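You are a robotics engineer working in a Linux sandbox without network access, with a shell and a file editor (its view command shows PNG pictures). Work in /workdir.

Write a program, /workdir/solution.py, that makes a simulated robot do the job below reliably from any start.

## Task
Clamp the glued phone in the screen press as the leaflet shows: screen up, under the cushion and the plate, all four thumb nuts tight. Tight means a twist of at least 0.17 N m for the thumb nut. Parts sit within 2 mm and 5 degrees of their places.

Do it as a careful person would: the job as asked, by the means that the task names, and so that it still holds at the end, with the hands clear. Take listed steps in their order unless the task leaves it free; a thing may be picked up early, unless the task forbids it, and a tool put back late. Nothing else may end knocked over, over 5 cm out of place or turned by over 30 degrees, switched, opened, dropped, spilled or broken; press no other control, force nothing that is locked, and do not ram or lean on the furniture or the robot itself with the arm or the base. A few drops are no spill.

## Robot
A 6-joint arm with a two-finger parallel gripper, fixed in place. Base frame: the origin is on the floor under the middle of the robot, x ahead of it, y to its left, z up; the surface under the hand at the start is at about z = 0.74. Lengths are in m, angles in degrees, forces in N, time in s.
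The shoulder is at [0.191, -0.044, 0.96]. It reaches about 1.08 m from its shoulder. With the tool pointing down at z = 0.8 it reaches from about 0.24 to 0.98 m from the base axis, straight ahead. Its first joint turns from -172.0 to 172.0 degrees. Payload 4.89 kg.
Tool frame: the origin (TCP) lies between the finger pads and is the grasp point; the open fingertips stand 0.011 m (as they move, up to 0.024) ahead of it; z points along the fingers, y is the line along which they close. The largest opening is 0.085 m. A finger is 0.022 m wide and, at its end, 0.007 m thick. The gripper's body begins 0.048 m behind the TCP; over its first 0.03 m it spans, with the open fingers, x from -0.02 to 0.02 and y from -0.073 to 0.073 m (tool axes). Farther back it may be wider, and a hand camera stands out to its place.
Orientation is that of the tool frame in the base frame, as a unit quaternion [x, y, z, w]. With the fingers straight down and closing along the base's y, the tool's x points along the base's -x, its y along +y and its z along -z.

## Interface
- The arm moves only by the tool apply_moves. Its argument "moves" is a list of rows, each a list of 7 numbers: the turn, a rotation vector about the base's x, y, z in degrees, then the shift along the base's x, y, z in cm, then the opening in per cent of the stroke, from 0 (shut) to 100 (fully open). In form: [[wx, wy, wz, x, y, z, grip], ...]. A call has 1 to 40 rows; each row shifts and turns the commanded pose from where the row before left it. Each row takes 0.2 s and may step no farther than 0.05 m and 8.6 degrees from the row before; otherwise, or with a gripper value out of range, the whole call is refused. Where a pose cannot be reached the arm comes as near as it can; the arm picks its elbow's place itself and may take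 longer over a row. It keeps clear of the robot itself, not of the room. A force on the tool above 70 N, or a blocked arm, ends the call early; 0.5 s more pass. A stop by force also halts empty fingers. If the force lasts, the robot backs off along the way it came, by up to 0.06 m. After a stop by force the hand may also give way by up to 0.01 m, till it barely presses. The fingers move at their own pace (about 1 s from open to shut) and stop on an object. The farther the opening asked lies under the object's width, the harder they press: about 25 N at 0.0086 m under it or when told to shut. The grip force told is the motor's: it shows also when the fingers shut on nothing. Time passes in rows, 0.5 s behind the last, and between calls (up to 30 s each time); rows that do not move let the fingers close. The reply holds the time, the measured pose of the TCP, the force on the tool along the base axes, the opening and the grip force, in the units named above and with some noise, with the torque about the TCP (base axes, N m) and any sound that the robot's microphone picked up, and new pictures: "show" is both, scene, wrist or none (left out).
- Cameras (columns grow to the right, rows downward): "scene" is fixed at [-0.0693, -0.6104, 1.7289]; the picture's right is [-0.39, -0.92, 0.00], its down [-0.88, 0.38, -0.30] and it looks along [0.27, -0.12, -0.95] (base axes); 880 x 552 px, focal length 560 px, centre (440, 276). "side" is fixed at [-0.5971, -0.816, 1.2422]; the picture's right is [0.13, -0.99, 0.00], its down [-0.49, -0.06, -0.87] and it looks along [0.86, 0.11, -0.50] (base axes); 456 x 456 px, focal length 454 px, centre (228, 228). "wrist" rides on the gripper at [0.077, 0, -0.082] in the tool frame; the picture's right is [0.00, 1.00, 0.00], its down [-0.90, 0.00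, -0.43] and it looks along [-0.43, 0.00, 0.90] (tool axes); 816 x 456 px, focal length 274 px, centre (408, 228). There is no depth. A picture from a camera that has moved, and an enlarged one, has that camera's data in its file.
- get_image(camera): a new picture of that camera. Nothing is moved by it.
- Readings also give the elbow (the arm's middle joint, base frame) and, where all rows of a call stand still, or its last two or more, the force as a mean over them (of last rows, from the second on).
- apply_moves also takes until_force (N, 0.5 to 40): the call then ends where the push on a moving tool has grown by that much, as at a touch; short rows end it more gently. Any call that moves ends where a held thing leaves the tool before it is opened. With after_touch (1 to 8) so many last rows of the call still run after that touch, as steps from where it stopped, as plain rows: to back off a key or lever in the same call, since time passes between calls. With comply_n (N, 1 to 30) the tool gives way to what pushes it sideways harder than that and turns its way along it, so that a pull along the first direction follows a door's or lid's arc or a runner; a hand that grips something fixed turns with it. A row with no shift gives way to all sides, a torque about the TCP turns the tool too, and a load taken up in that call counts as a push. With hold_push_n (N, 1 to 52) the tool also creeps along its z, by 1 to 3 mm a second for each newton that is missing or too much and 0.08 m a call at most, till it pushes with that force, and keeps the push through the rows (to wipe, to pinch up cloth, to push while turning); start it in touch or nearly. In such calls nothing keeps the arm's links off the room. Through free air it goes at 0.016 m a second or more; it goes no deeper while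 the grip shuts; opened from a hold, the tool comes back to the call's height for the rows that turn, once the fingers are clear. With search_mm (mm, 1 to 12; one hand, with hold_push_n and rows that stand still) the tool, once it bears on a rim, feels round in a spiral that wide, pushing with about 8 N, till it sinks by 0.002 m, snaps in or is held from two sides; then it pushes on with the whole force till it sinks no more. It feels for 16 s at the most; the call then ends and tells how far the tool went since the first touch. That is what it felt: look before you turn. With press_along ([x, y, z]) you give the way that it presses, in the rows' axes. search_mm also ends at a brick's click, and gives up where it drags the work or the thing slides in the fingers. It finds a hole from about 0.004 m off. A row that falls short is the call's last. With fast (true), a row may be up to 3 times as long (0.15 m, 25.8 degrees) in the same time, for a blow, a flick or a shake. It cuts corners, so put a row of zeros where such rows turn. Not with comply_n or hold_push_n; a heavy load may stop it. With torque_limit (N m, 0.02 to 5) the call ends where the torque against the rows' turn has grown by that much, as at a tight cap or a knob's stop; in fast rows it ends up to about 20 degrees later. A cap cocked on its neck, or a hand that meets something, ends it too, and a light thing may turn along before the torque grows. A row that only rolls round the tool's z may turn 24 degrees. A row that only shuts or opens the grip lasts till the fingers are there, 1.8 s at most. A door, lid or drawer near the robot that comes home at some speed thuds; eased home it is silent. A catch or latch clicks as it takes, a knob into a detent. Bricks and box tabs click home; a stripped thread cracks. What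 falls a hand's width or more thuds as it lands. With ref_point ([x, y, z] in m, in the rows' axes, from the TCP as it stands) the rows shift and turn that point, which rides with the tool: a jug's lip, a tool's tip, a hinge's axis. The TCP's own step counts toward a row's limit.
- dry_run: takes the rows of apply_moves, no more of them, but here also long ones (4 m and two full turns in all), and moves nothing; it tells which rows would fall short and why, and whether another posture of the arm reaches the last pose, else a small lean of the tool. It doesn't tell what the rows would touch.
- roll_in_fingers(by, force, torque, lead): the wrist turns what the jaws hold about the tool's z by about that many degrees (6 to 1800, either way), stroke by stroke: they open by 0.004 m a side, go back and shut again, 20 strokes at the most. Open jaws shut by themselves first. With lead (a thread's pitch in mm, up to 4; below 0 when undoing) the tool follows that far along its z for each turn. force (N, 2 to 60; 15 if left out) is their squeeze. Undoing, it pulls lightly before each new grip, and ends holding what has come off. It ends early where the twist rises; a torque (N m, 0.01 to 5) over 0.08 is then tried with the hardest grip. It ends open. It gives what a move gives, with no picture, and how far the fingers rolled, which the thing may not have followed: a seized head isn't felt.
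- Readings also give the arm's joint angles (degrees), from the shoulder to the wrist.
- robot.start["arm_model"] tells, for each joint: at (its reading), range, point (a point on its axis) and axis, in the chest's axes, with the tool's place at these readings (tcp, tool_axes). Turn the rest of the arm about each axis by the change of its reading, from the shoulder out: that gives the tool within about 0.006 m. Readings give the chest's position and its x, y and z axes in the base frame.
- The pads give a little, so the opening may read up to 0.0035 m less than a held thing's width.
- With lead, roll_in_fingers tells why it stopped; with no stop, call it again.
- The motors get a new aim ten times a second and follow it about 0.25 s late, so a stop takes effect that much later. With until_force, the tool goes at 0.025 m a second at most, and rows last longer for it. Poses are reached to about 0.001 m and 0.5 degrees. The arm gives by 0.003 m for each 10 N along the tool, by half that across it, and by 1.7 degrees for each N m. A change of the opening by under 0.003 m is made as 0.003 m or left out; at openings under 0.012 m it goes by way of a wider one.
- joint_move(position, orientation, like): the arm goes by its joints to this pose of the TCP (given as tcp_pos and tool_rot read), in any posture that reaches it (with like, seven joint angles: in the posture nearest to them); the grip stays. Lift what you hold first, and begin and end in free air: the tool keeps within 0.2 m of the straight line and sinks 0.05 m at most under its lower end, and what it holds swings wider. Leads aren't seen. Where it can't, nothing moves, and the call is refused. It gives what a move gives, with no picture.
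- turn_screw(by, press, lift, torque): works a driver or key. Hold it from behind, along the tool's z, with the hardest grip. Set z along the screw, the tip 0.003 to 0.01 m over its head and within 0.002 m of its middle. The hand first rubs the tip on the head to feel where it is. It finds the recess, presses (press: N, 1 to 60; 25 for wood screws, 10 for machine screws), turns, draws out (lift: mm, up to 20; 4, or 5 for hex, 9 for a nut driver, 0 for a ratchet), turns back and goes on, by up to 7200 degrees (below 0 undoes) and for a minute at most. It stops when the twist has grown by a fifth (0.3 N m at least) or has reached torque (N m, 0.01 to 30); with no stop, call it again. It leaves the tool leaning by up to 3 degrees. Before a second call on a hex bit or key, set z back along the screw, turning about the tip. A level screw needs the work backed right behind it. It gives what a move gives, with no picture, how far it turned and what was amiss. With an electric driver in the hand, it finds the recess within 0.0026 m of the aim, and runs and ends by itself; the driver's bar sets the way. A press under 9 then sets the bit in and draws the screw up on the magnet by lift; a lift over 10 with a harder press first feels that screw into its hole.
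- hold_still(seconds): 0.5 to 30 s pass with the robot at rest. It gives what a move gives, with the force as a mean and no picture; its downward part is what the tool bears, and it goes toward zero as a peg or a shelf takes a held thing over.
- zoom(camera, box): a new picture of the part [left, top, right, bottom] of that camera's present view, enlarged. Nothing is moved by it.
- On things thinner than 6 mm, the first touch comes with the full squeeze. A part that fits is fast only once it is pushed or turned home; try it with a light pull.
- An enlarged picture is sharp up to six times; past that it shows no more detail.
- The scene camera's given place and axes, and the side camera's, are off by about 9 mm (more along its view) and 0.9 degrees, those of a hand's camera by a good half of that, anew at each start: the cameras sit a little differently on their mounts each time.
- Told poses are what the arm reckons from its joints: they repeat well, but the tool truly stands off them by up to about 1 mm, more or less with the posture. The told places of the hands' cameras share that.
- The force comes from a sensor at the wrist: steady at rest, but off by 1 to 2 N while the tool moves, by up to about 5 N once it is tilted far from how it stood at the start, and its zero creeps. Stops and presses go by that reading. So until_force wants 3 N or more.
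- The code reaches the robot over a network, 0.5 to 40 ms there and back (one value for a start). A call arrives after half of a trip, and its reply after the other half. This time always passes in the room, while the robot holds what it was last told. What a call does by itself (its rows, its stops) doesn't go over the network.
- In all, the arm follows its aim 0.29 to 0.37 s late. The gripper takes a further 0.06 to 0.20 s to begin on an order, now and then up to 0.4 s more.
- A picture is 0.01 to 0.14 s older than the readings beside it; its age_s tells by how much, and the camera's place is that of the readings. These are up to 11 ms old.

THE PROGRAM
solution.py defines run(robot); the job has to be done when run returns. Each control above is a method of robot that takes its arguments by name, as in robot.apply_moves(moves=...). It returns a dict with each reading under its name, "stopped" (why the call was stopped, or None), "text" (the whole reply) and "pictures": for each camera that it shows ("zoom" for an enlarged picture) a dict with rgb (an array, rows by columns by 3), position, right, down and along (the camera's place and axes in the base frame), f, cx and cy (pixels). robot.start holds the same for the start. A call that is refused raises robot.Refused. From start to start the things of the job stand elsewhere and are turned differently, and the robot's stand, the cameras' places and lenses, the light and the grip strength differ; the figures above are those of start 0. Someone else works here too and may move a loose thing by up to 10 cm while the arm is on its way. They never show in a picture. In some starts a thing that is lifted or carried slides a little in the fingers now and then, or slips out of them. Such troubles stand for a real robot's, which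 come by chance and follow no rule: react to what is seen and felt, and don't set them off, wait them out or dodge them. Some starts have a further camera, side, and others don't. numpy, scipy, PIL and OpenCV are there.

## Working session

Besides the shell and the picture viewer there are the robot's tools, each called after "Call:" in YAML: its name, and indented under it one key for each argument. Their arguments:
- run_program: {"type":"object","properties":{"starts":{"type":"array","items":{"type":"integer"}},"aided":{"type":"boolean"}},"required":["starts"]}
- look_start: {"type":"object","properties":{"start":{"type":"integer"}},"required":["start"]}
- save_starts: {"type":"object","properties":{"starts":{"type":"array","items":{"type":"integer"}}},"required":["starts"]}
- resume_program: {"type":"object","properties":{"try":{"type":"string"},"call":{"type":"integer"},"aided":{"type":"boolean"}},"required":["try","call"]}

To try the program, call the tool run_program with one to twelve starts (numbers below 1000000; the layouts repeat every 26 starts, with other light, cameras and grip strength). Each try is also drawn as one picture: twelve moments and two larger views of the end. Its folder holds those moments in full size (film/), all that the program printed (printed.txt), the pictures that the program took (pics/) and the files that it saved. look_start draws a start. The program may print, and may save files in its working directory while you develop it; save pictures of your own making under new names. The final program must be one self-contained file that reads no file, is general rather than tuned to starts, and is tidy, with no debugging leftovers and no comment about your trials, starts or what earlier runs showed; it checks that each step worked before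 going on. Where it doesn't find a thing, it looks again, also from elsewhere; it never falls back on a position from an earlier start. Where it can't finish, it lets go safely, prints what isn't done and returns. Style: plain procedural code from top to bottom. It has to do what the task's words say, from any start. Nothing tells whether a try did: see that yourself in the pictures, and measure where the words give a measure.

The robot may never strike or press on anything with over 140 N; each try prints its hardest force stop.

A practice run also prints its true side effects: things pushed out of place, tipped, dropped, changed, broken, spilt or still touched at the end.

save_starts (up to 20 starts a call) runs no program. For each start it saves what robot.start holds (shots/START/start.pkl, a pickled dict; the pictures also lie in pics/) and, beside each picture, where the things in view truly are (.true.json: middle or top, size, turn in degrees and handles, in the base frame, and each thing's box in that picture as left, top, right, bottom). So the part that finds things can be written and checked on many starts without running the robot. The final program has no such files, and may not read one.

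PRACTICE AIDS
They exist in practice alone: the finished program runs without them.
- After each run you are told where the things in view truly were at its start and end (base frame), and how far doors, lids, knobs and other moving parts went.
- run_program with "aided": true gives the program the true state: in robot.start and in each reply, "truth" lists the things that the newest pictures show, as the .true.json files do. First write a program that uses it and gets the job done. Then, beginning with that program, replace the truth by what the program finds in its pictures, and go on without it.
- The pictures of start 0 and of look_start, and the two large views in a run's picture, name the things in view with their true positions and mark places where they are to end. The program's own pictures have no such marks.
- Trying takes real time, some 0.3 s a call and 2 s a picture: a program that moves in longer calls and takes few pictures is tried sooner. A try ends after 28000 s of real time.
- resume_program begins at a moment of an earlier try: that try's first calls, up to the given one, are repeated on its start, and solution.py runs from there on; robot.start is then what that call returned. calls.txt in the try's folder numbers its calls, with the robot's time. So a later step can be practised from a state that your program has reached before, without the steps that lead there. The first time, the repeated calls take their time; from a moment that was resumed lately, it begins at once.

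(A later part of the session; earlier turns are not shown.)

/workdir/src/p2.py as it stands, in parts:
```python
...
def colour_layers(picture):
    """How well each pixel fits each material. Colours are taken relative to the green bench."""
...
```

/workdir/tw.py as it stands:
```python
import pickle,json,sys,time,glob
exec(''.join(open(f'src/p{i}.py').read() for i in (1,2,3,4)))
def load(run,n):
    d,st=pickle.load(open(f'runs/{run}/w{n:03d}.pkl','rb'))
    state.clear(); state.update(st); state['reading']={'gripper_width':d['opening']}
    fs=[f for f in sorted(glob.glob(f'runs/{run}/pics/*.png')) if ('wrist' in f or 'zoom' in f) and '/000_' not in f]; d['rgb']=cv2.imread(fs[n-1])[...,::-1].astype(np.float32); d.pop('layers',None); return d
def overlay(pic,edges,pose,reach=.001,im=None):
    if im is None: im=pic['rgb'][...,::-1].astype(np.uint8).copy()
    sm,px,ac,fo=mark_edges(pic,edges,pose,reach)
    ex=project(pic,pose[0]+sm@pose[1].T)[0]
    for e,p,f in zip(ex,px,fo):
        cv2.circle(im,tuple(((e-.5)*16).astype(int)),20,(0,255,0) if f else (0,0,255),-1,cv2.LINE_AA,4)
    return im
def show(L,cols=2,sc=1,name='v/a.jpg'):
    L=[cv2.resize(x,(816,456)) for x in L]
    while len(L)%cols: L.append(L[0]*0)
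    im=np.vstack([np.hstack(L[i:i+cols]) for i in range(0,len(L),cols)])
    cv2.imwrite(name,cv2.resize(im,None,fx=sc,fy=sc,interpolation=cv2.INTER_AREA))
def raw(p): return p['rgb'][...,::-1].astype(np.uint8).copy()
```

View /workdir/v/a.jpg

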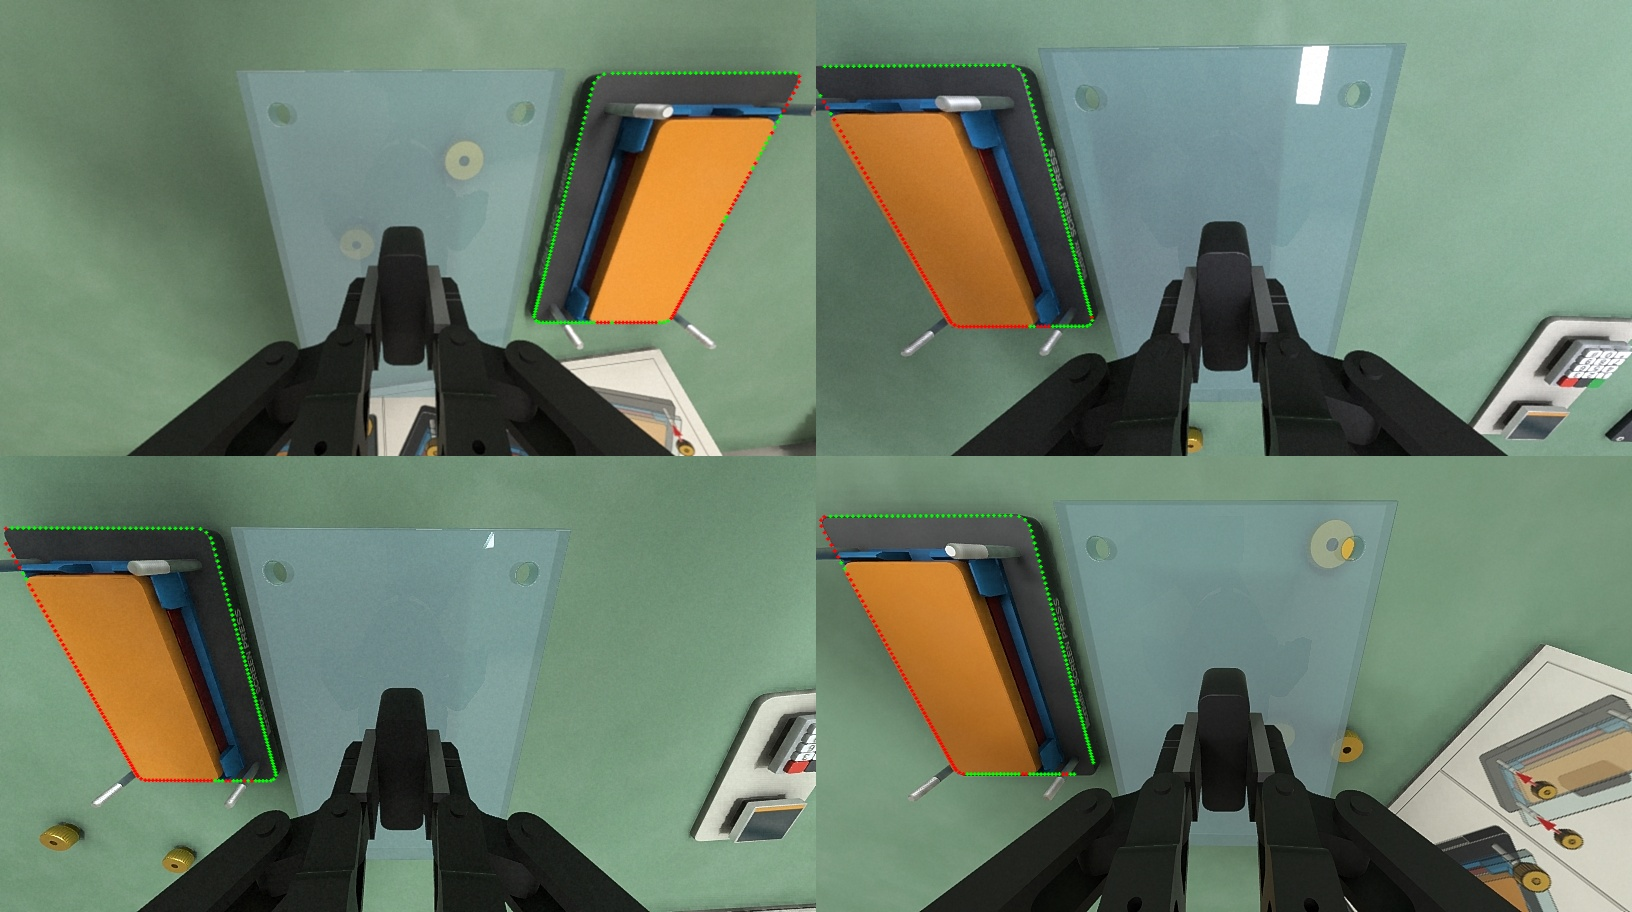

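```bash
cd /workdir && grep -n "didn't take" runs/010_start21/log.txt | head -3; n=$(grep -n "didn't take" runs/010_start21/log.txt | head -1 | cut -d: -f1); sed -n $((n-14)),$((n+22))p runs/010_start21/log.txt | cut -c1-210; echo; grep -h -A1 "send 40 {'hold_push_n': 4}" runs/010_start{0,1,2,4,8,15,21}/log.txt | grep send | cut -c1-130
```

```text
275:  483.3      !! start_nut Mishap("the nut's thread didn't take")
276:  483.3    !! put_nut_on Mishap("the nut's thread didn't take")
  449.0      send 12 {'until_force': 4.0} (0.8346,-0.1505,0.7670 y90.0 t0.4) F [0.1, -0.2, -0.8] w 0.0391 
  452.3    start_nut 2
  458.4      go (0.6666,-0.5380,0.8449 y-72.8 t0.0) miss [-0.1 -0.4 -0.9] 0.29 6.1s j7 -158 cl 0.223
  458.4      fit w40 e72 s0.002 share 1.00 d [-1.2  0.4 -0.8] [-0.2  0.9  0. ] (0.6663,-0.5368,0.8163 y-72.8 t1.1)
  458.4      held (-0.0021,-0.0004,0.0281 y-0.0 t0.9) w 0.0248
  458.4      fit w41 e20 s1e-05 share 0.95 d [-0.8 -0.3  0. ] [0.  0.  3.8] (0.6865,-0.6051,0.7399 y3.8 t0.0)
  458.4      lower_onto (0.6865,-0.6051,0.7894 y-72.8 t0.0) 0.053
  460.2        go (0.6866,-0.6069,0.8449 y-72.8 t0.9) miss [-0.4  0.8  0.3] 0.28 1.8s j7 -160 cl 0.204
  462.3        send 7 {'until_force': 4.0} (0.6872,-0.6071,0.8244 y-72.8 t1.1) F [0.2, 0.0, -0.9] w 0.0248 
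  464.6        send 11 {'until_force': 4.0} (0.6871,-0.6072,0.8204 y-72.8 t1.1) F [-0.1, -0.4, 0.1] w 0.0248 stopped in row 9: the force on the tool changed by as much as was aske
  472.1        send 4 {'hold_push_n': 8, 'search_mm': 4} (0.6867,-0.6056,0.8167 y-72.8 t0.5) F [0.5, 0.3, 0.5] w 0.0248 stopped in row 4: it sank and bears again, or is held from two sides; 
  472.1      <- True
  480.8      send 40 {'hold_push_n': 4} (0.6875,-0.6053,0.8158 y-32.6 t0.4) F [-0.4, 0.5, 3.0] w 0.0248 
  483.3      send 9 {'until_force': 3.0} (0.6875,-0.6053,0.8158 y-32.7 t0.4) F [0.4, -0.4, -3.3] w 0.0248 
  483.3      !! start_nut Mishap("the nut's thread didn't take")
  483.3    !! put_nut_on Mishap("the nut's thread didn't take")
  483.3  make_safe
  483.3    put_down
  486.6      go (0.7472,-0.5013,0.8449 y-32.7 t0.9) miss [ 0.5 -1.4  0.8] 0.11 2.1s j7 167 cl 0.162
  488.0      send 18 {'until_force': 4.0} (0.7495,-0.5016,0.8417 y-32.6 t1.4) F [1.1, 0.0, -15.0] w 0.0244 stopped in row 4: the force on the tool changed by as much as was aske
  490.3  look_at_press
  493.4    go (0.6038,-0.6192,0.8449 y41.1 t0.0) miss [-0.6 -0.5  0. ] 0.41 3.1s j7 80 cl 0.251
  493.4    fit w42 e208 s1e-05 share 0.05 d [-1.4 -9.3  0. ] [ 0.  -0.  10.3] (0.6089,-0.6271,0.7399 y51.4 t0.0)
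  493.4    find base
  494.8      go (0.6038,-0.6192,0.8449 y41.1 t0.0) miss [-0.1  0.3  0.1] 0.44 1.4s j7 81 cl 0.251
  494.8      sightings pic43 base [0.6038, -0.6192, 0.7399] 0.14 -> []
  494.8      sightings pic base [0.6767, -0.5339, 0.74] 0.5 -> [[0.4947 (1.0707,-0.9229,0.7399 y90.0 t0.0)]]
  494.8      !! find Mishap('the base is out of reach')
  494.8    !! look_at_press Mishap('the base is out of reach')
  494.8  make_safe
  498.1  look_at_press
  499.4    go (0.6038,-0.6192,0.8449 y41.1 t0.0) miss [0.7 0.  0.2] 0.27 1.3s j7 81 cl 0.251
  499.4    fit w44 e208 s1e-05 share 0.05 d [-1.3 -8.9  0. ] [ 0.  -0.   8.8] (0.6086,-0.6267,0.7399 y49.9 t0.0)
  499.4    find base
  499.4      sightings pic base [0.6767, -0.5339, 0.74] 0.5 -> [[0.494 (1.0707,-0.9229,0.7399 y90.0 t0.0)]]
  499.4      !! find Mishap('the base is out of reach')
  499.4    !! look_at_press Mishap('the base is out of reach')

  271.2      send 40 {'hold_push_n': 4} (0.1572,-0.7410,0.8176 y-72.8 t0.8) F [2.8, 2.3, 2.6] w 0.024 
  272.8      send 9 {'until_force': 3.0} (0.1573,-0.7410,0.8176 y-72.9 t0.7) F [0.8, 0.9, 0.3] w 0.024 stopped in row 5: the force
  378.1      send 40 {'hold_push_n': 4} (0.3148,-0.8009,0.8167 y-61.4 t0.6) F [0.0, 4.0, 3.9] w 0.0244 
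  380.9      send 9 {'until_force': 3.0} (0.3148,-0.8009,0.8167 y-61.5 t0.5) F [0.0, 1.2, -1.1] w 0.0244 stopped in row 9: the for
  506.8      send 40 {'hold_push_n': 4} (0.2263,-0.6857,0.8166 y-67.0 t0.9) F [-0.7, 0.5, 4.0] w 0.0248 
  509.3      send 9 {'until_force': 3.0} (0.2263,-0.6857,0.8166 y-67.2 t0.9) F [-1.0, 1.2, -1.6] w 0.0248 stopped in row 9: the fo
  621.6      send 40 {'hold_push_n': 4} (0.2451,-0.8543,0.8176 y-67.0 t0.7) F [0.4, 3.9, 3.5] w 0.024 
  622.8      send 9 {'until_force': 3.0} (0.2451,-0.8542,0.8176 y-67.0 t0.8) F [0.5, 0.7, 0.3] w 0.024 stopped in row 3: the force
  207.6      send 40 {'hold_push_n': 4} (0.1003,-0.6063,0.8194 y-79.1 t1.0) F [-0.8, -0.1, 3.8] w 0.0244 
  209.8      send 9 {'until_force': 3.0} (0.1003,-0.6062,0.8194 y-79.0 t1.1) F [-0.6, 0.7, -0.1] w 0.0244 stopped in row 8: the fo
  308.4      send 40 {'hold_push_n': 4} (0.1191,-0.7732,0.8187 y-75.6 t1.6) F [-1.0, -0.1, 3.6] w 0.0249 
  310.6      send 9 {'until_force': 3.0} (0.1191,-0.7732,0.8187 y-75.4 t1.6) F [-0.8, 1.0, 0.0] w 0.0249 stopped in row 8: the for
  407.8      send 40 {'hold_push_n': 4} (0.1803,-0.6431,0.8177 y-71.0 t1.1) F [-1.3, 0.4, 1.3] w 0.0244 
  409.7      send 9 {'until_force': 3.0} (0.1803,-0.6431,0.8177 y-71.0 t1.2) F [-1.0, 1.4, 0.2] w 0.0244 stopped in row 7: the for
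  506.7      send 40 {'hold_push_n': 4} (0.0394,-0.7362,0.8189 y-82.5 t1.3) F [-2.2, 4.4, 3.1] w 0.0241 
  508.1      send 9 {'until_force': 3.0} (0.0394,-0.7361,0.8189 y-82.5 t1.3) F [-0.4, 0.6, 1.3] w 0.0241 stopped in row 4: the for
  174.5      send 40 {'hold_push_n': 4} (0.6819,-0.3597,0.8168 y-20.9 t0.8) F [-1.0, 0.8, 3.9] w 0.0248 
  177.1      send 9 {'until_force': 3.0} (0.6819,-0.3597,0.8168 y-20.7 t0.7) F [0.4, 1.1, -1.4] w 0.0248 stopped in row 9: the for
  275.2      send 40 {'hold_push_n': 4} (0.5347,-0.4436,0.8173 y-35.3 t1.0) F [-2.5, -1.2, 1.9] w 0.0248 
  276.2      send 9 {'until_force': 3.0} (0.5347,-0.4436,0.8173 y-35.4 t1.0) F [-0.2, -0.2, -0.1] w 0.0248 stopped in row 3: the f
  378.4      send 40 {'hold_push_n': 4} (0.6791,-0.4475,0.8172 y-26.0 t0.8) F [0.4, 0.0, 2.2] w 0.0248 
  380.9      send 9 {'until_force': 3.0} (0.6791,-0.4475,0.8172 y-25.9 t0.8) F [-0.1, 0.2, -0.7] w 0.0248 stopped in row 9: the fo
  484.8      send 40 {'hold_push_n': 4} (0.5369,-0.3552,0.8159 y-29.7 t1.5) F [3.6, 0.8, 3.3] w 0.024 
  485.8      send 9 {'until_force': 3.0} (0.5369,-0.3551,0.8159 y-29.5 t1.6) F [1.1, -0.1, -0.6] w 0.024 stopped in row 3: the for
  198.3      send 40 {'hold_push_n': 4} (0.7121,0.1362,0.8171 y20.4 t0.5) F [0.1, -0.4, 2.5] w 0.0245 
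  200.7      send 9 {'until_force': 3.0} (0.7121,0.1362,0.8171 y20.4 t0.5) F [-0.2, -0.3, -0.8] w 0.0245 stopped in row 9: the for
  303.0      send 40 {'hold_push_n': 4} (0.6528,-0.0215,0.8152 y4.8 t0.8) F [-0.2, -1.5, 2.6] w 0.0241 
  305.3      send 9 {'until_force': 3.0} (0.6528,-0.0215,0.8152 y4.9 t0.9) F [-0.7, -0.2, -0.8] w 0.0241 stopped in row 9: the for
  410.4      send 40 {'hold_push_n': 4} (0.7677,0.0665,0.8160 y14.7 t1.3) F [-3.2, 0.9, 2.6] w 0.0245 
  412.8      send 9 {'until_force': 3.0} (0.7677,0.0665,0.8160 y14.7 t1.3) F [-0.8, -0.2, -0.9] w 0.0245 stopped in row 9: the for
  533.7      send 40 {'hold_push_n': 4} (0.5989,0.0475,0.8159 y8.8 t1.3) F [-0.6, 0.1, 2.4] w 0.0245 
  536.1      send 9 {'until_force': 3.0} (0.5989,0.0475,0.8159 y8.9 t1.3) F [-0.9, 0.1, -0.7] w 0.0245 stopped in row 9: the force
  349.7      send 40 {'hold_push_n': 4} (0.2707,-0.7008,0.8178 y-64.0 t1.3) F [3.0, 1.5, 4.7] w 0.0244 
  350.8      send 9 {'until_force': 3.0} (0.2707,-0.7007,0.8178 y-64.1 t1.4) F [0.3, -0.2, 0.4] w 0.0244 stopped in row 3: the for
  453.4      send 40 {'hold_push_n': 4} (0.4207,-0.7771,0.8171 y-54.3 t1.9) F [2.8, -2.3, 4.4] w 0.0248 
  454.4      send 9 {'until_force': 3.0} (0.4207,-0.7771,0.8171 y-54.1 t1.8) F [1.1, -0.6, 0.3] w 0.0248 stopped in row 3: the for
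  556.9      send 40 {'hold_push_n': 4} (0.3457,-0.6542,0.8194 y-57.6 t0.5) F [-0.1, -0.2, 2.8] w 0.0239 
  559.2      send 9 {'until_force': 3.0} (0.3457,-0.6542,0.8194 y-57.5 t0.5) F [-0.1, -0.1, -0.6] w 0.0239 stopped in row 9: the f
  681.2      send 40 {'hold_push_n': 4} (0.3457,-0.8227,0.8176 y-60.4 t1.6) F [0.6, -0.8, 2.4] w 0.0239 
  683.7      send 9 {'until_force': 3.0} (0.3457,-0.8227,0.8176 y-60.3 t1.6) F [0.1, -0.2, -0.8] w 0.0239 stopped in row 9: the fo
  222.6      send 40 {'hold_push_n': 4} (0.5375,0.4362,0.8166 y50.1 t1.0) F [-1.9, -1.5, 4.9] w 0.0248 
  225.1      send 9 {'until_force': 3.0} (0.5375,0.4362,0.8166 y50.2 t1.0) F [-0.8, -1.0, -0.2] w 0.0248 stopped in row 9: the for
  348.2      send 40 {'hold_push_n': 4} (0.3979,0.3423,0.8174 y48.9 t0.9) F [-3.5, 0.1, 2.5] w 0.0243 
  349.6      send 9 {'until_force': 3.0} (0.3979,0.3423,0.8174 y48.9 t0.9) F [-0.8, -0.1, -1.0] w 0.0243 stopped in row 5: the for
  451.5      send 40 {'hold_push_n': 4} (0.5421,0.3488,0.8167 y42.8 t0.8) F [-1.9, -4.0, 0.9] w 0.0243 
  453.0      send 9 {'until_force': 3.0} (0.5421,0.3488,0.8167 y42.8 t0.8) F [-0.7, -1.0, 0.3] w 0.0243 stopped in row 5: the forc
  552.0      send 40 {'hold_push_n': 4} (0.3934,0.4292,0.8164 y58.3 t0.8) F [-2.1, -4.0, 3.5] w 0.0248 
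  553.6      send 9 {'until_force': 3.0} (0.3934,0.4292,0.8164 y58.2 t0.8) F [-0.5, -0.7, 0.2] w 0.0248 stopped in row 6: the forc
  216.3      send 40 {'hold_push_n': 4} (0.6295,-0.5390,0.8170 y-33.6 t0.4) F [-3.6, 2.8, 4.1] w 0.0248 
  218.8      send 9 {'until_force': 3.0} (0.6295,-0.5389,0.8170 y-33.6 t0.4) F [0.2, 0.8, -0.5] w 0.0248 stopped in row 9: the for
  373.4      send 40 {'hold_push_n': 4} (0.5778,-0.6992,0.8162 y-42.7 t1.0) F [-3.3, 2.5, 2.7] w 0.0239 
  374.5      send 9 {'until_force': 3.0} (0.5778,-0.6992,0.8162 y-42.7 t1.0) F [-0.5, 0.1, 0.2] w 0.0239 stopped in row 3: the for
  480.8      send 40 {'hold_push_n': 4} (0.6875,-0.6053,0.8158 y-32.6 t0.4) F [-0.4, 0.5, 3.0] w 0.0248 
  483.3      send 9 {'until_force': 3.0} (0.6875,-0.6053,0.8158 y-32.7 t0.4) F [0.4, -0.4, -3.3] w 0.0248 
```

```bash
cd /workdir && cat > t13.py <<'EOF'
exec(open('tw.py').read())
ims=[]
for run,n in (('010_start4',36),('010_start8',56)):
    p=load(run,n); ims.append(raw(p)); ims.append(cv2.cvtColor((255*colour_layers(p)['brass']).astype(np.uint8),cv2.COLOR_GRAY2BGR))
show(ims)
EOF
python3 t13.py; grep -n -B2 -A3 "sightings pic36 \|sightings pic56 " runs/010_start4/log.txt runs/010_start8/log.txt | cut -c1-220
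```

```text
runs/010_start4/log.txt-258-  476.6    find nut
runs/010_start4/log.txt-259-  478.7      go (0.8850,0.1158,0.8456 y30.0 t0.0) miss [-0.5  0.2  0.3] 0.3 2.1s j7 148 cl 0.178
runs/010_start4/log.txt:260:  478.7      sightings pic36 nut [0.885, 0.1158, 0.74] 0.14 -> []
runs/010_start4/log.txt-261-  478.7      sightings pic nut [0.8275, 0.2203, 0.74] 0.5 -> [[0.6964 (0.7170,0.1458,0.7406 y0.0 t0.0)] [0.4702 (1.3260,0.1758,0.7406 y0.0 t0.0)] [0.4242 (1.2690,0.1338,0.7406 y0.0 t0.0)]]
runs/010_start4/log.txt-262-  481.1      go (0.7170,0.1458,0.8456 y30.0 t0.0) miss [ 0.5  0.2 -0.7] 0.38 2.4s j7 151 cl 0.258
runs/010_start4/log.txt-263-  481.1      sightings pic37 nut [0.717, 0.1458, 0.7406] 0.14 -> [[0.6349 (0.7585,0.0193,0.7406 y0.0 t0.0)] [0.5911 (0.6845,0.1193,0.7406 y0.0 t0.0)]]
--
runs/010_start8/log.txt-381-  622.0      sightings pic nut [0.2216, -0.7909, 0.74] 0.5 -> [[0.5425 (0.2011,-0.7784,0.7407 y0.0 t0.0)] [0.426 (0.1141,-1.2824,0.7407 y0.0 t0.0)]]
runs/010_start8/log.txt-382-  624.2      go (0.2011,-0.7784,0.8457 y-60.0 t0.0) miss [-0.  -0.1  0.1] 0.26 2.2s j7 150 cl 0.115
runs/010_start8/log.txt:383:  624.2      sightings pic56 nut [0.2011, -0.7784, 0.7407] 0.14 -> []
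runs/010_start8/log.txt-384-  624.2      !! find Mishap('the nut is out of reach')
runs/010_start8/log.txt-385-  624.2    !! put_nut_on Mishap('the nut is out of reach')
runs/010_start8/log.txt-386-  624.2  make_safe
```

View /workdir/v/a.jpg

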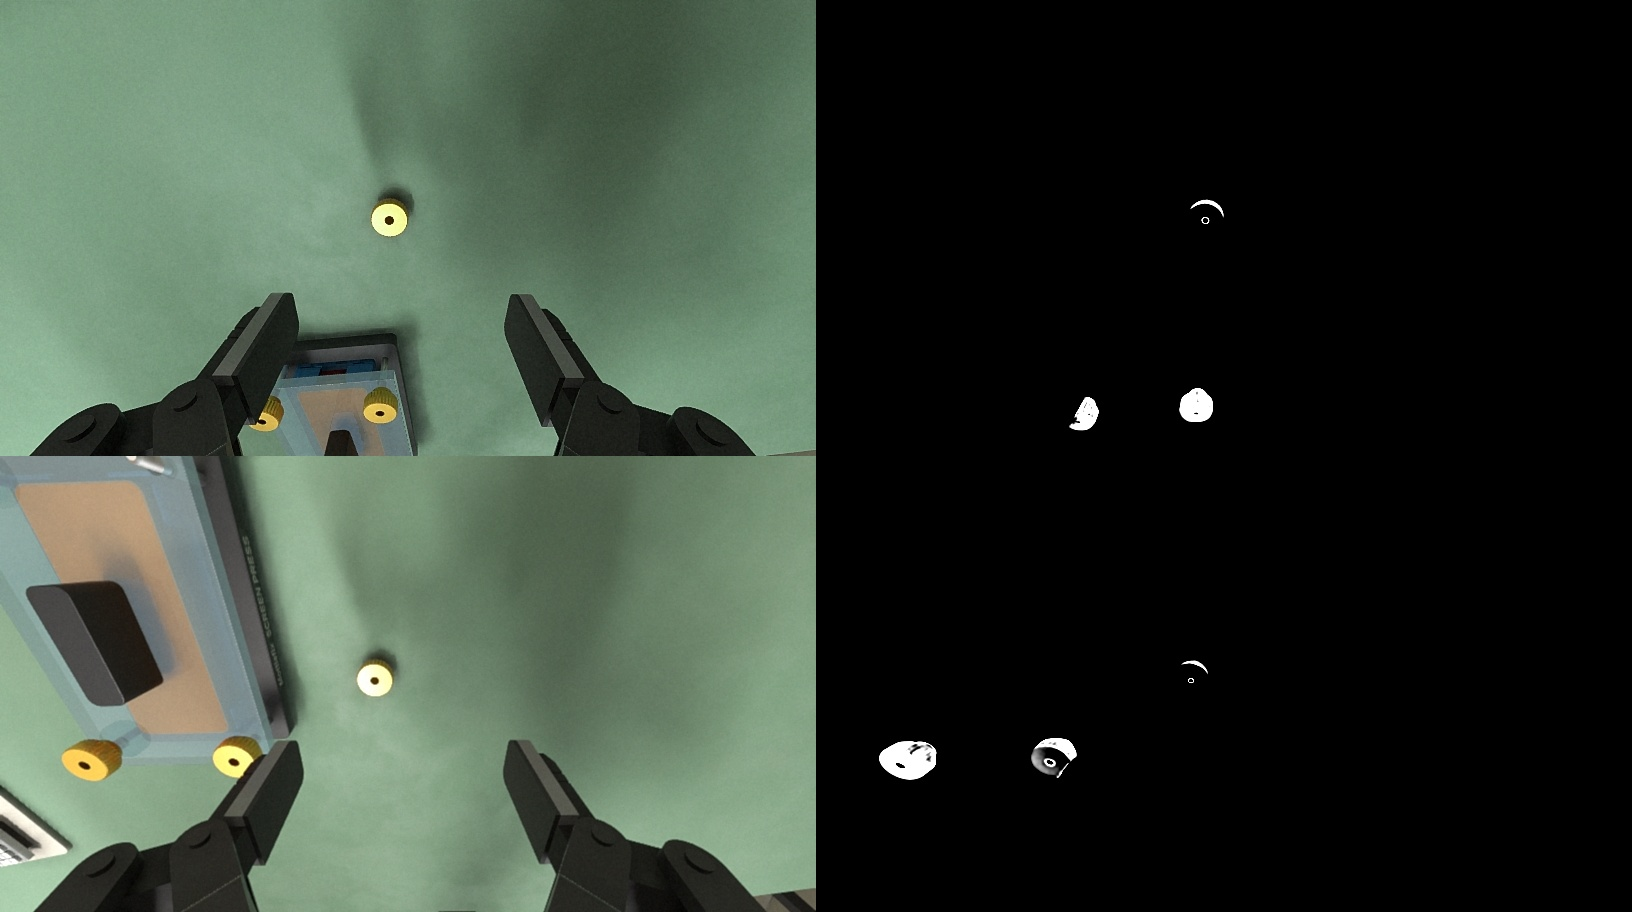

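```bash
cd /workdir && wc -l src/*.py && cat src/p1.py
```

```text
   56 src/dev.py
  248 src/p1.py
  357 src/p2.py
  273 src/p3.py
  513 src/p4.py
 1447 total
"""Clamp the glued phone in the screen press.

Phone, cushion and plate go into the press in the leaflet's order. The four
thumb nuts are then run down their studs and tightened crosswise.

Lengths are in metres and angles in degrees. A pose is a pair (position, axes);
a part's position is the middle of its underside, its x axis its long side.
"""
import cv2
import numpy as np
from scipy.ndimage import gaussian_filter1d, map_coordinates
from scipy.spatial.transform import Rotation

# ------------------------------------------------------------------ the parts

UP = np.array([0.0, 0.0, 1.0])
STUDS = [(0.0724, 0.0442), (-0.0724, -0.0442), (0.0724, -0.0442), (-0.0724, 0.0442)]
STUD_TOP = 0.053
PITCH = 0.001
FLAT = 30.0                 # a nut's rim has twelve flats
# Half length, half width and height.
SIZE = {"base": (0.09, 0.056, 0.053), "phone": (0.068, 0.0295, 0.010),
        "cushion": (0.068, 0.0295, 0.009), "plate": (0.086, 0.056, 0.032),
        "nut": (0.0125, 0.0125, 0.015)}
# Height of each part's underside over the bench, once it is in the press.
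SEAT = {"phone": 0.0168, "cushion": 0.0268, "plate": 0.0358, "nut": 0.0438}
NUT_ON_TIP = 0.0495
# Width between the pads, and the fingertips' height over the part's underside.
GRIP_WIDTH = {"phone": 0.059, "cushion": 0.058, "plate": 0.018, "nut": 0.025}
GRIP_HEIGHT = {"phone": 0.0012, "cushion": 0.0012, "plate": 0.011, "nut": 0.0035}
# The leaflets stand on boards that lean backwards.
BOARD_LENGTH, BOARD_LEAN = 0.306, 30.0

SNUG, TIGHT = 0.07, 0.18    # N m; the job asks for 0.17 at least

# ------------------------------------------------------------------ the robot

STROKE = 0.0853
UPPER_ARM, FOREARM, WRIST_SIDE, WRIST_LINK, HAND = 0.425, 0.392, 0.134, 0.1, 0.242
ROLL_LIMIT = 160.0          # working range of the last joint
TRAVEL = 0.105              # the TCP's height over the bench between places
MAST = (-0.075, -0.174)     # the camera mast on the robot's stand
TUCKED = [-10.0, 0.0, 100.0, 90.0, 90.0]    # joints 2 to 6 with the hand drawn in and high

state = {}


class Mishap(Exception):
    """A step didn't work."""


# ------------------------------------------------------------------- geometry

def direction(angle):
    return np.array([np.cos(np.radians(angle)), np.sin(np.radians(angle)), 0.0])


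def bearing(vector):
    return np.degrees(np.arctan2(vector[1], vector[0]))


def wrap(angle):
    return (angle + 180.0) % 360.0 - 180.0


def turned(vector):
    """The matrix of a rotation vector in degrees."""
    return Rotation.from_rotvec(vector, degrees=True).as_matrix()


def rotation_between(start, end):
    return Rotation.from_matrix(end @ start.T).as_rotvec(degrees=True)


def tipping(start, end):
    """The smallest rotation vector that takes one unit vector to another."""
    axis = np.cross(start, end)
    size = np.linalg.norm(axis)
    return axis / max(size, 1e-9) * np.degrees(np.arctan2(size, start @ end))


def tilt_of(pose):
    return np.linalg.norm(tipping(UP, pose[1][:, 2]))


def compose(outer, inner):
    return outer[0] + outer[1] @ inner[0], outer[1] @ inner[1]


def invert(pose):
    return -pose[1].T @ pose[0], pose[1].T


def shifted(pose, shift):
    return pose[0] + shift, pose[1]


def nudged(pose, change):
    """The pose moved in its own axes by three lengths and three angles (radians)."""
    return compose(pose, (change[:3], Rotation.from_rotvec(change[3:6]).as_matrix()))


def at_height(point, height):
    return np.array([point[0], point[1], state["bench"] + height])


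def lying(point, yaw, height=0.0):
    return at_height(point, height), turned(UP * yaw)


def apart(a, b):
    """Distance seen from above."""
    return np.hypot(a[0] - b[0], a[1] - b[1])


def tool_axes(heading, lean=0.0):
    """Fingers down, the camera's side towards heading; lean tips the fingers that way."""
    x = direction(heading)
    return np.stack([x, np.cross(-UP, x), -UP], 1) @ turned([0.0, lean, 0.0])


def finger_length(opening):
    """How far the fingertips stand ahead of the TCP."""
    return np.interp(opening, [0.025, 0.0384, 0.0584, 0.0724, STROKE],
                     [0.0241, 0.0228, 0.0197, 0.0158, 0.0109])


def corners(kind, pose):
    x, y, z = SIZE[kind]
    return [pose[0] + pose[1] @ [i * x, j * y, k * z] for i in (-1, 1) for j in (-1, 1) for k in (0, 1)]


def tool_pose():
    return np.array(state["reading"]["tcp_pos"]), Rotation.from_quat(state["reading"]["tool_rot"]).as_matrix()


def joints():
    return np.array(state["reading"]["joint angles"])


def height_of(pose):
    return pose[0][2] - state["bench"]


def yaw_of(pose):
    return bearing(pose[1][:, 0])


def stud_place(index, height=0.0):
    return compose(state["base"], (np.array([*STUDS[index], height]), np.eye(3)))[0]


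# -------------------------------------------------------- reach and clearance

def arm_for(pose):
    """First joint, last joint, stretch (shoulder to wrist) and balls that cover the arm."""
    position, axes = pose
    hub = state["hub"]
    wrist = position - HAND * axes[:, 2]
    swing = bearing(wrist - hub) - np.degrees(np.arcsin(min(1.0, WRIST_SIDE / apart(wrist, hub))))
    side = direction(swing + 90)
    link = np.cross(axes[:, 2], side)
    link /= np.linalg.norm(link)
    roll = np.degrees(np.arctan2(link @ axes[:, 1], -link @ axes[:, 0]))
    forearm_end = wrist - WRIST_LINK * link - WRIST_SIDE * side
    span = forearm_end - hub
    stretch = np.linalg.norm(span)
    along = min(UPPER_ARM, (stretch ** 2 + UPPER_ARM ** 2 - FOREARM ** 2) / (2 * stretch))
    elbow = hub + (along * span + np.sqrt(UPPER_ARM ** 2 - along ** 2) * np.cross(span, side)) / stretch
    balls = [(wrist, 0.062), (wrist - WRIST_LINK * link, 0.062), (forearm_end, 0.062), (elbow, 0.07)]
    balls += [(forearm_end + share * (elbow - forearm_end), 0.05) for share in (0.15, 0.3, 0.45, 0.6, 0.8)]
    for x, y, z, radius in ((0, 0, -0.16, 0.048), (0, 0, -0.09, 0.055), (0.077, 0, -0.082, 0.022),
                            (0, 0.055, -0.045, 0.022), (0, -0.055, -0.045, 0.022), (0, 0, 0, 0.02)):
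        balls.append((position + axes @ [x, y, z], radius))
    return swing, roll, stretch, balls


def board_distance(points):
    """Distance of points from the nearest leaflet board; what is under a board counts as in it."""
    nearest = np.full(len(points), 1.0)
    for foot, along, length, facing in state["boards"]:
        slope = UP * np.cos(np.radians(BOARD_LEAN)) - facing * np.sin(np.radians(BOARD_LEAN))
        normal = facing * np.cos(np.radians(BOARD_LEAN)) + UP * np.sin(np.radians(BOARD_LEAN))
        u, v, w = ((points - foot) @ axis for axis in (along, slope, normal))
        outside = [u - np.clip(u, 0, length), v - np.clip(v, 0, BOARD_LENGTH), np.maximum(w, 0)]
        nearest = np.minimum(nearest, np.linalg.norm(outside, axis=0))
    return nearest


def clearance(pose):
    """The room that the arm and what it holds have from the boards and the mast."""
    balls = arm_for(pose)[3]
    if state["held"]:
        kind, grip = state["held"]
        balls += [(corner, 0.0) for corner in corners(kind, compose(pose, grip))]
    centres, radii = map(np.array, zip(*balls))
    return np.min(np.minimum(board_distance(centres), apart(centres.T, MAST) - 0.015) - radii)


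def workable(pose):
    _, roll, stretch, _ = arm_for(pose)
    return abs(roll) < 171 and 0.2 < stretch < 0.808 and clearance(pose) > 0.012


def above(pose):
    return at_height(pose[0], TRAVEL), pose[1]


def approachable(pose):
    return workable(above(pose)) and workable(pose)


def with_roll(point, roll):
    """The upright tool pose at a point that has the last joint at this angle."""
    return point, tool_axes(arm_for((point, tool_axes(0)))[0] + 180 - roll)


def inward(point):
    """The level direction to where the arm works at ease: half stretched, and away from boards and mast."""
    easy = state["hub"] + 0.55 * direction(max(bearing(state["middle"] - state["hub"]), -70))
    return direction(bearing(easy + sum(0.08 * board[3] for board in state["boards"][:1]) - point))


def drawn_in(point, roll):
    """The upright pose with this roll that is nearest to the point and workable."""
    for back in np.arange(0, 0.4, 0.01):
        pose = with_roll(point + back * inward(point), roll)
        if workable(pose):
            return pose
    raise Mishap("a place is out of reach")


def effort(pose):
    """A cost for choosing among poses: little roll from here, much room from the boards."""
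    roll = abs(arm_for(pose)[1] - joints()[6])
    return roll / 360 + 40 * max(0.0, 0.04 - clearance(pose))


def pose_at(angles):
    """The tool's pose for these joint angles."""
    model, chest = state["robot"].start["arm_model"], state["chest"]
    pose = np.array(model["tcp"]), Rotation.from_matrix(np.array(model["tool_axes"]).T).as_matrix()
    for angle, at, point, axis in reversed(list(zip(angles, model["at"], model["point"], model["axis"]))):
        turn = turned(np.array(axis) * (angle - at))
        pose = compose((point - turn @ point, turn), pose)
    return compose(chest, pose)
```

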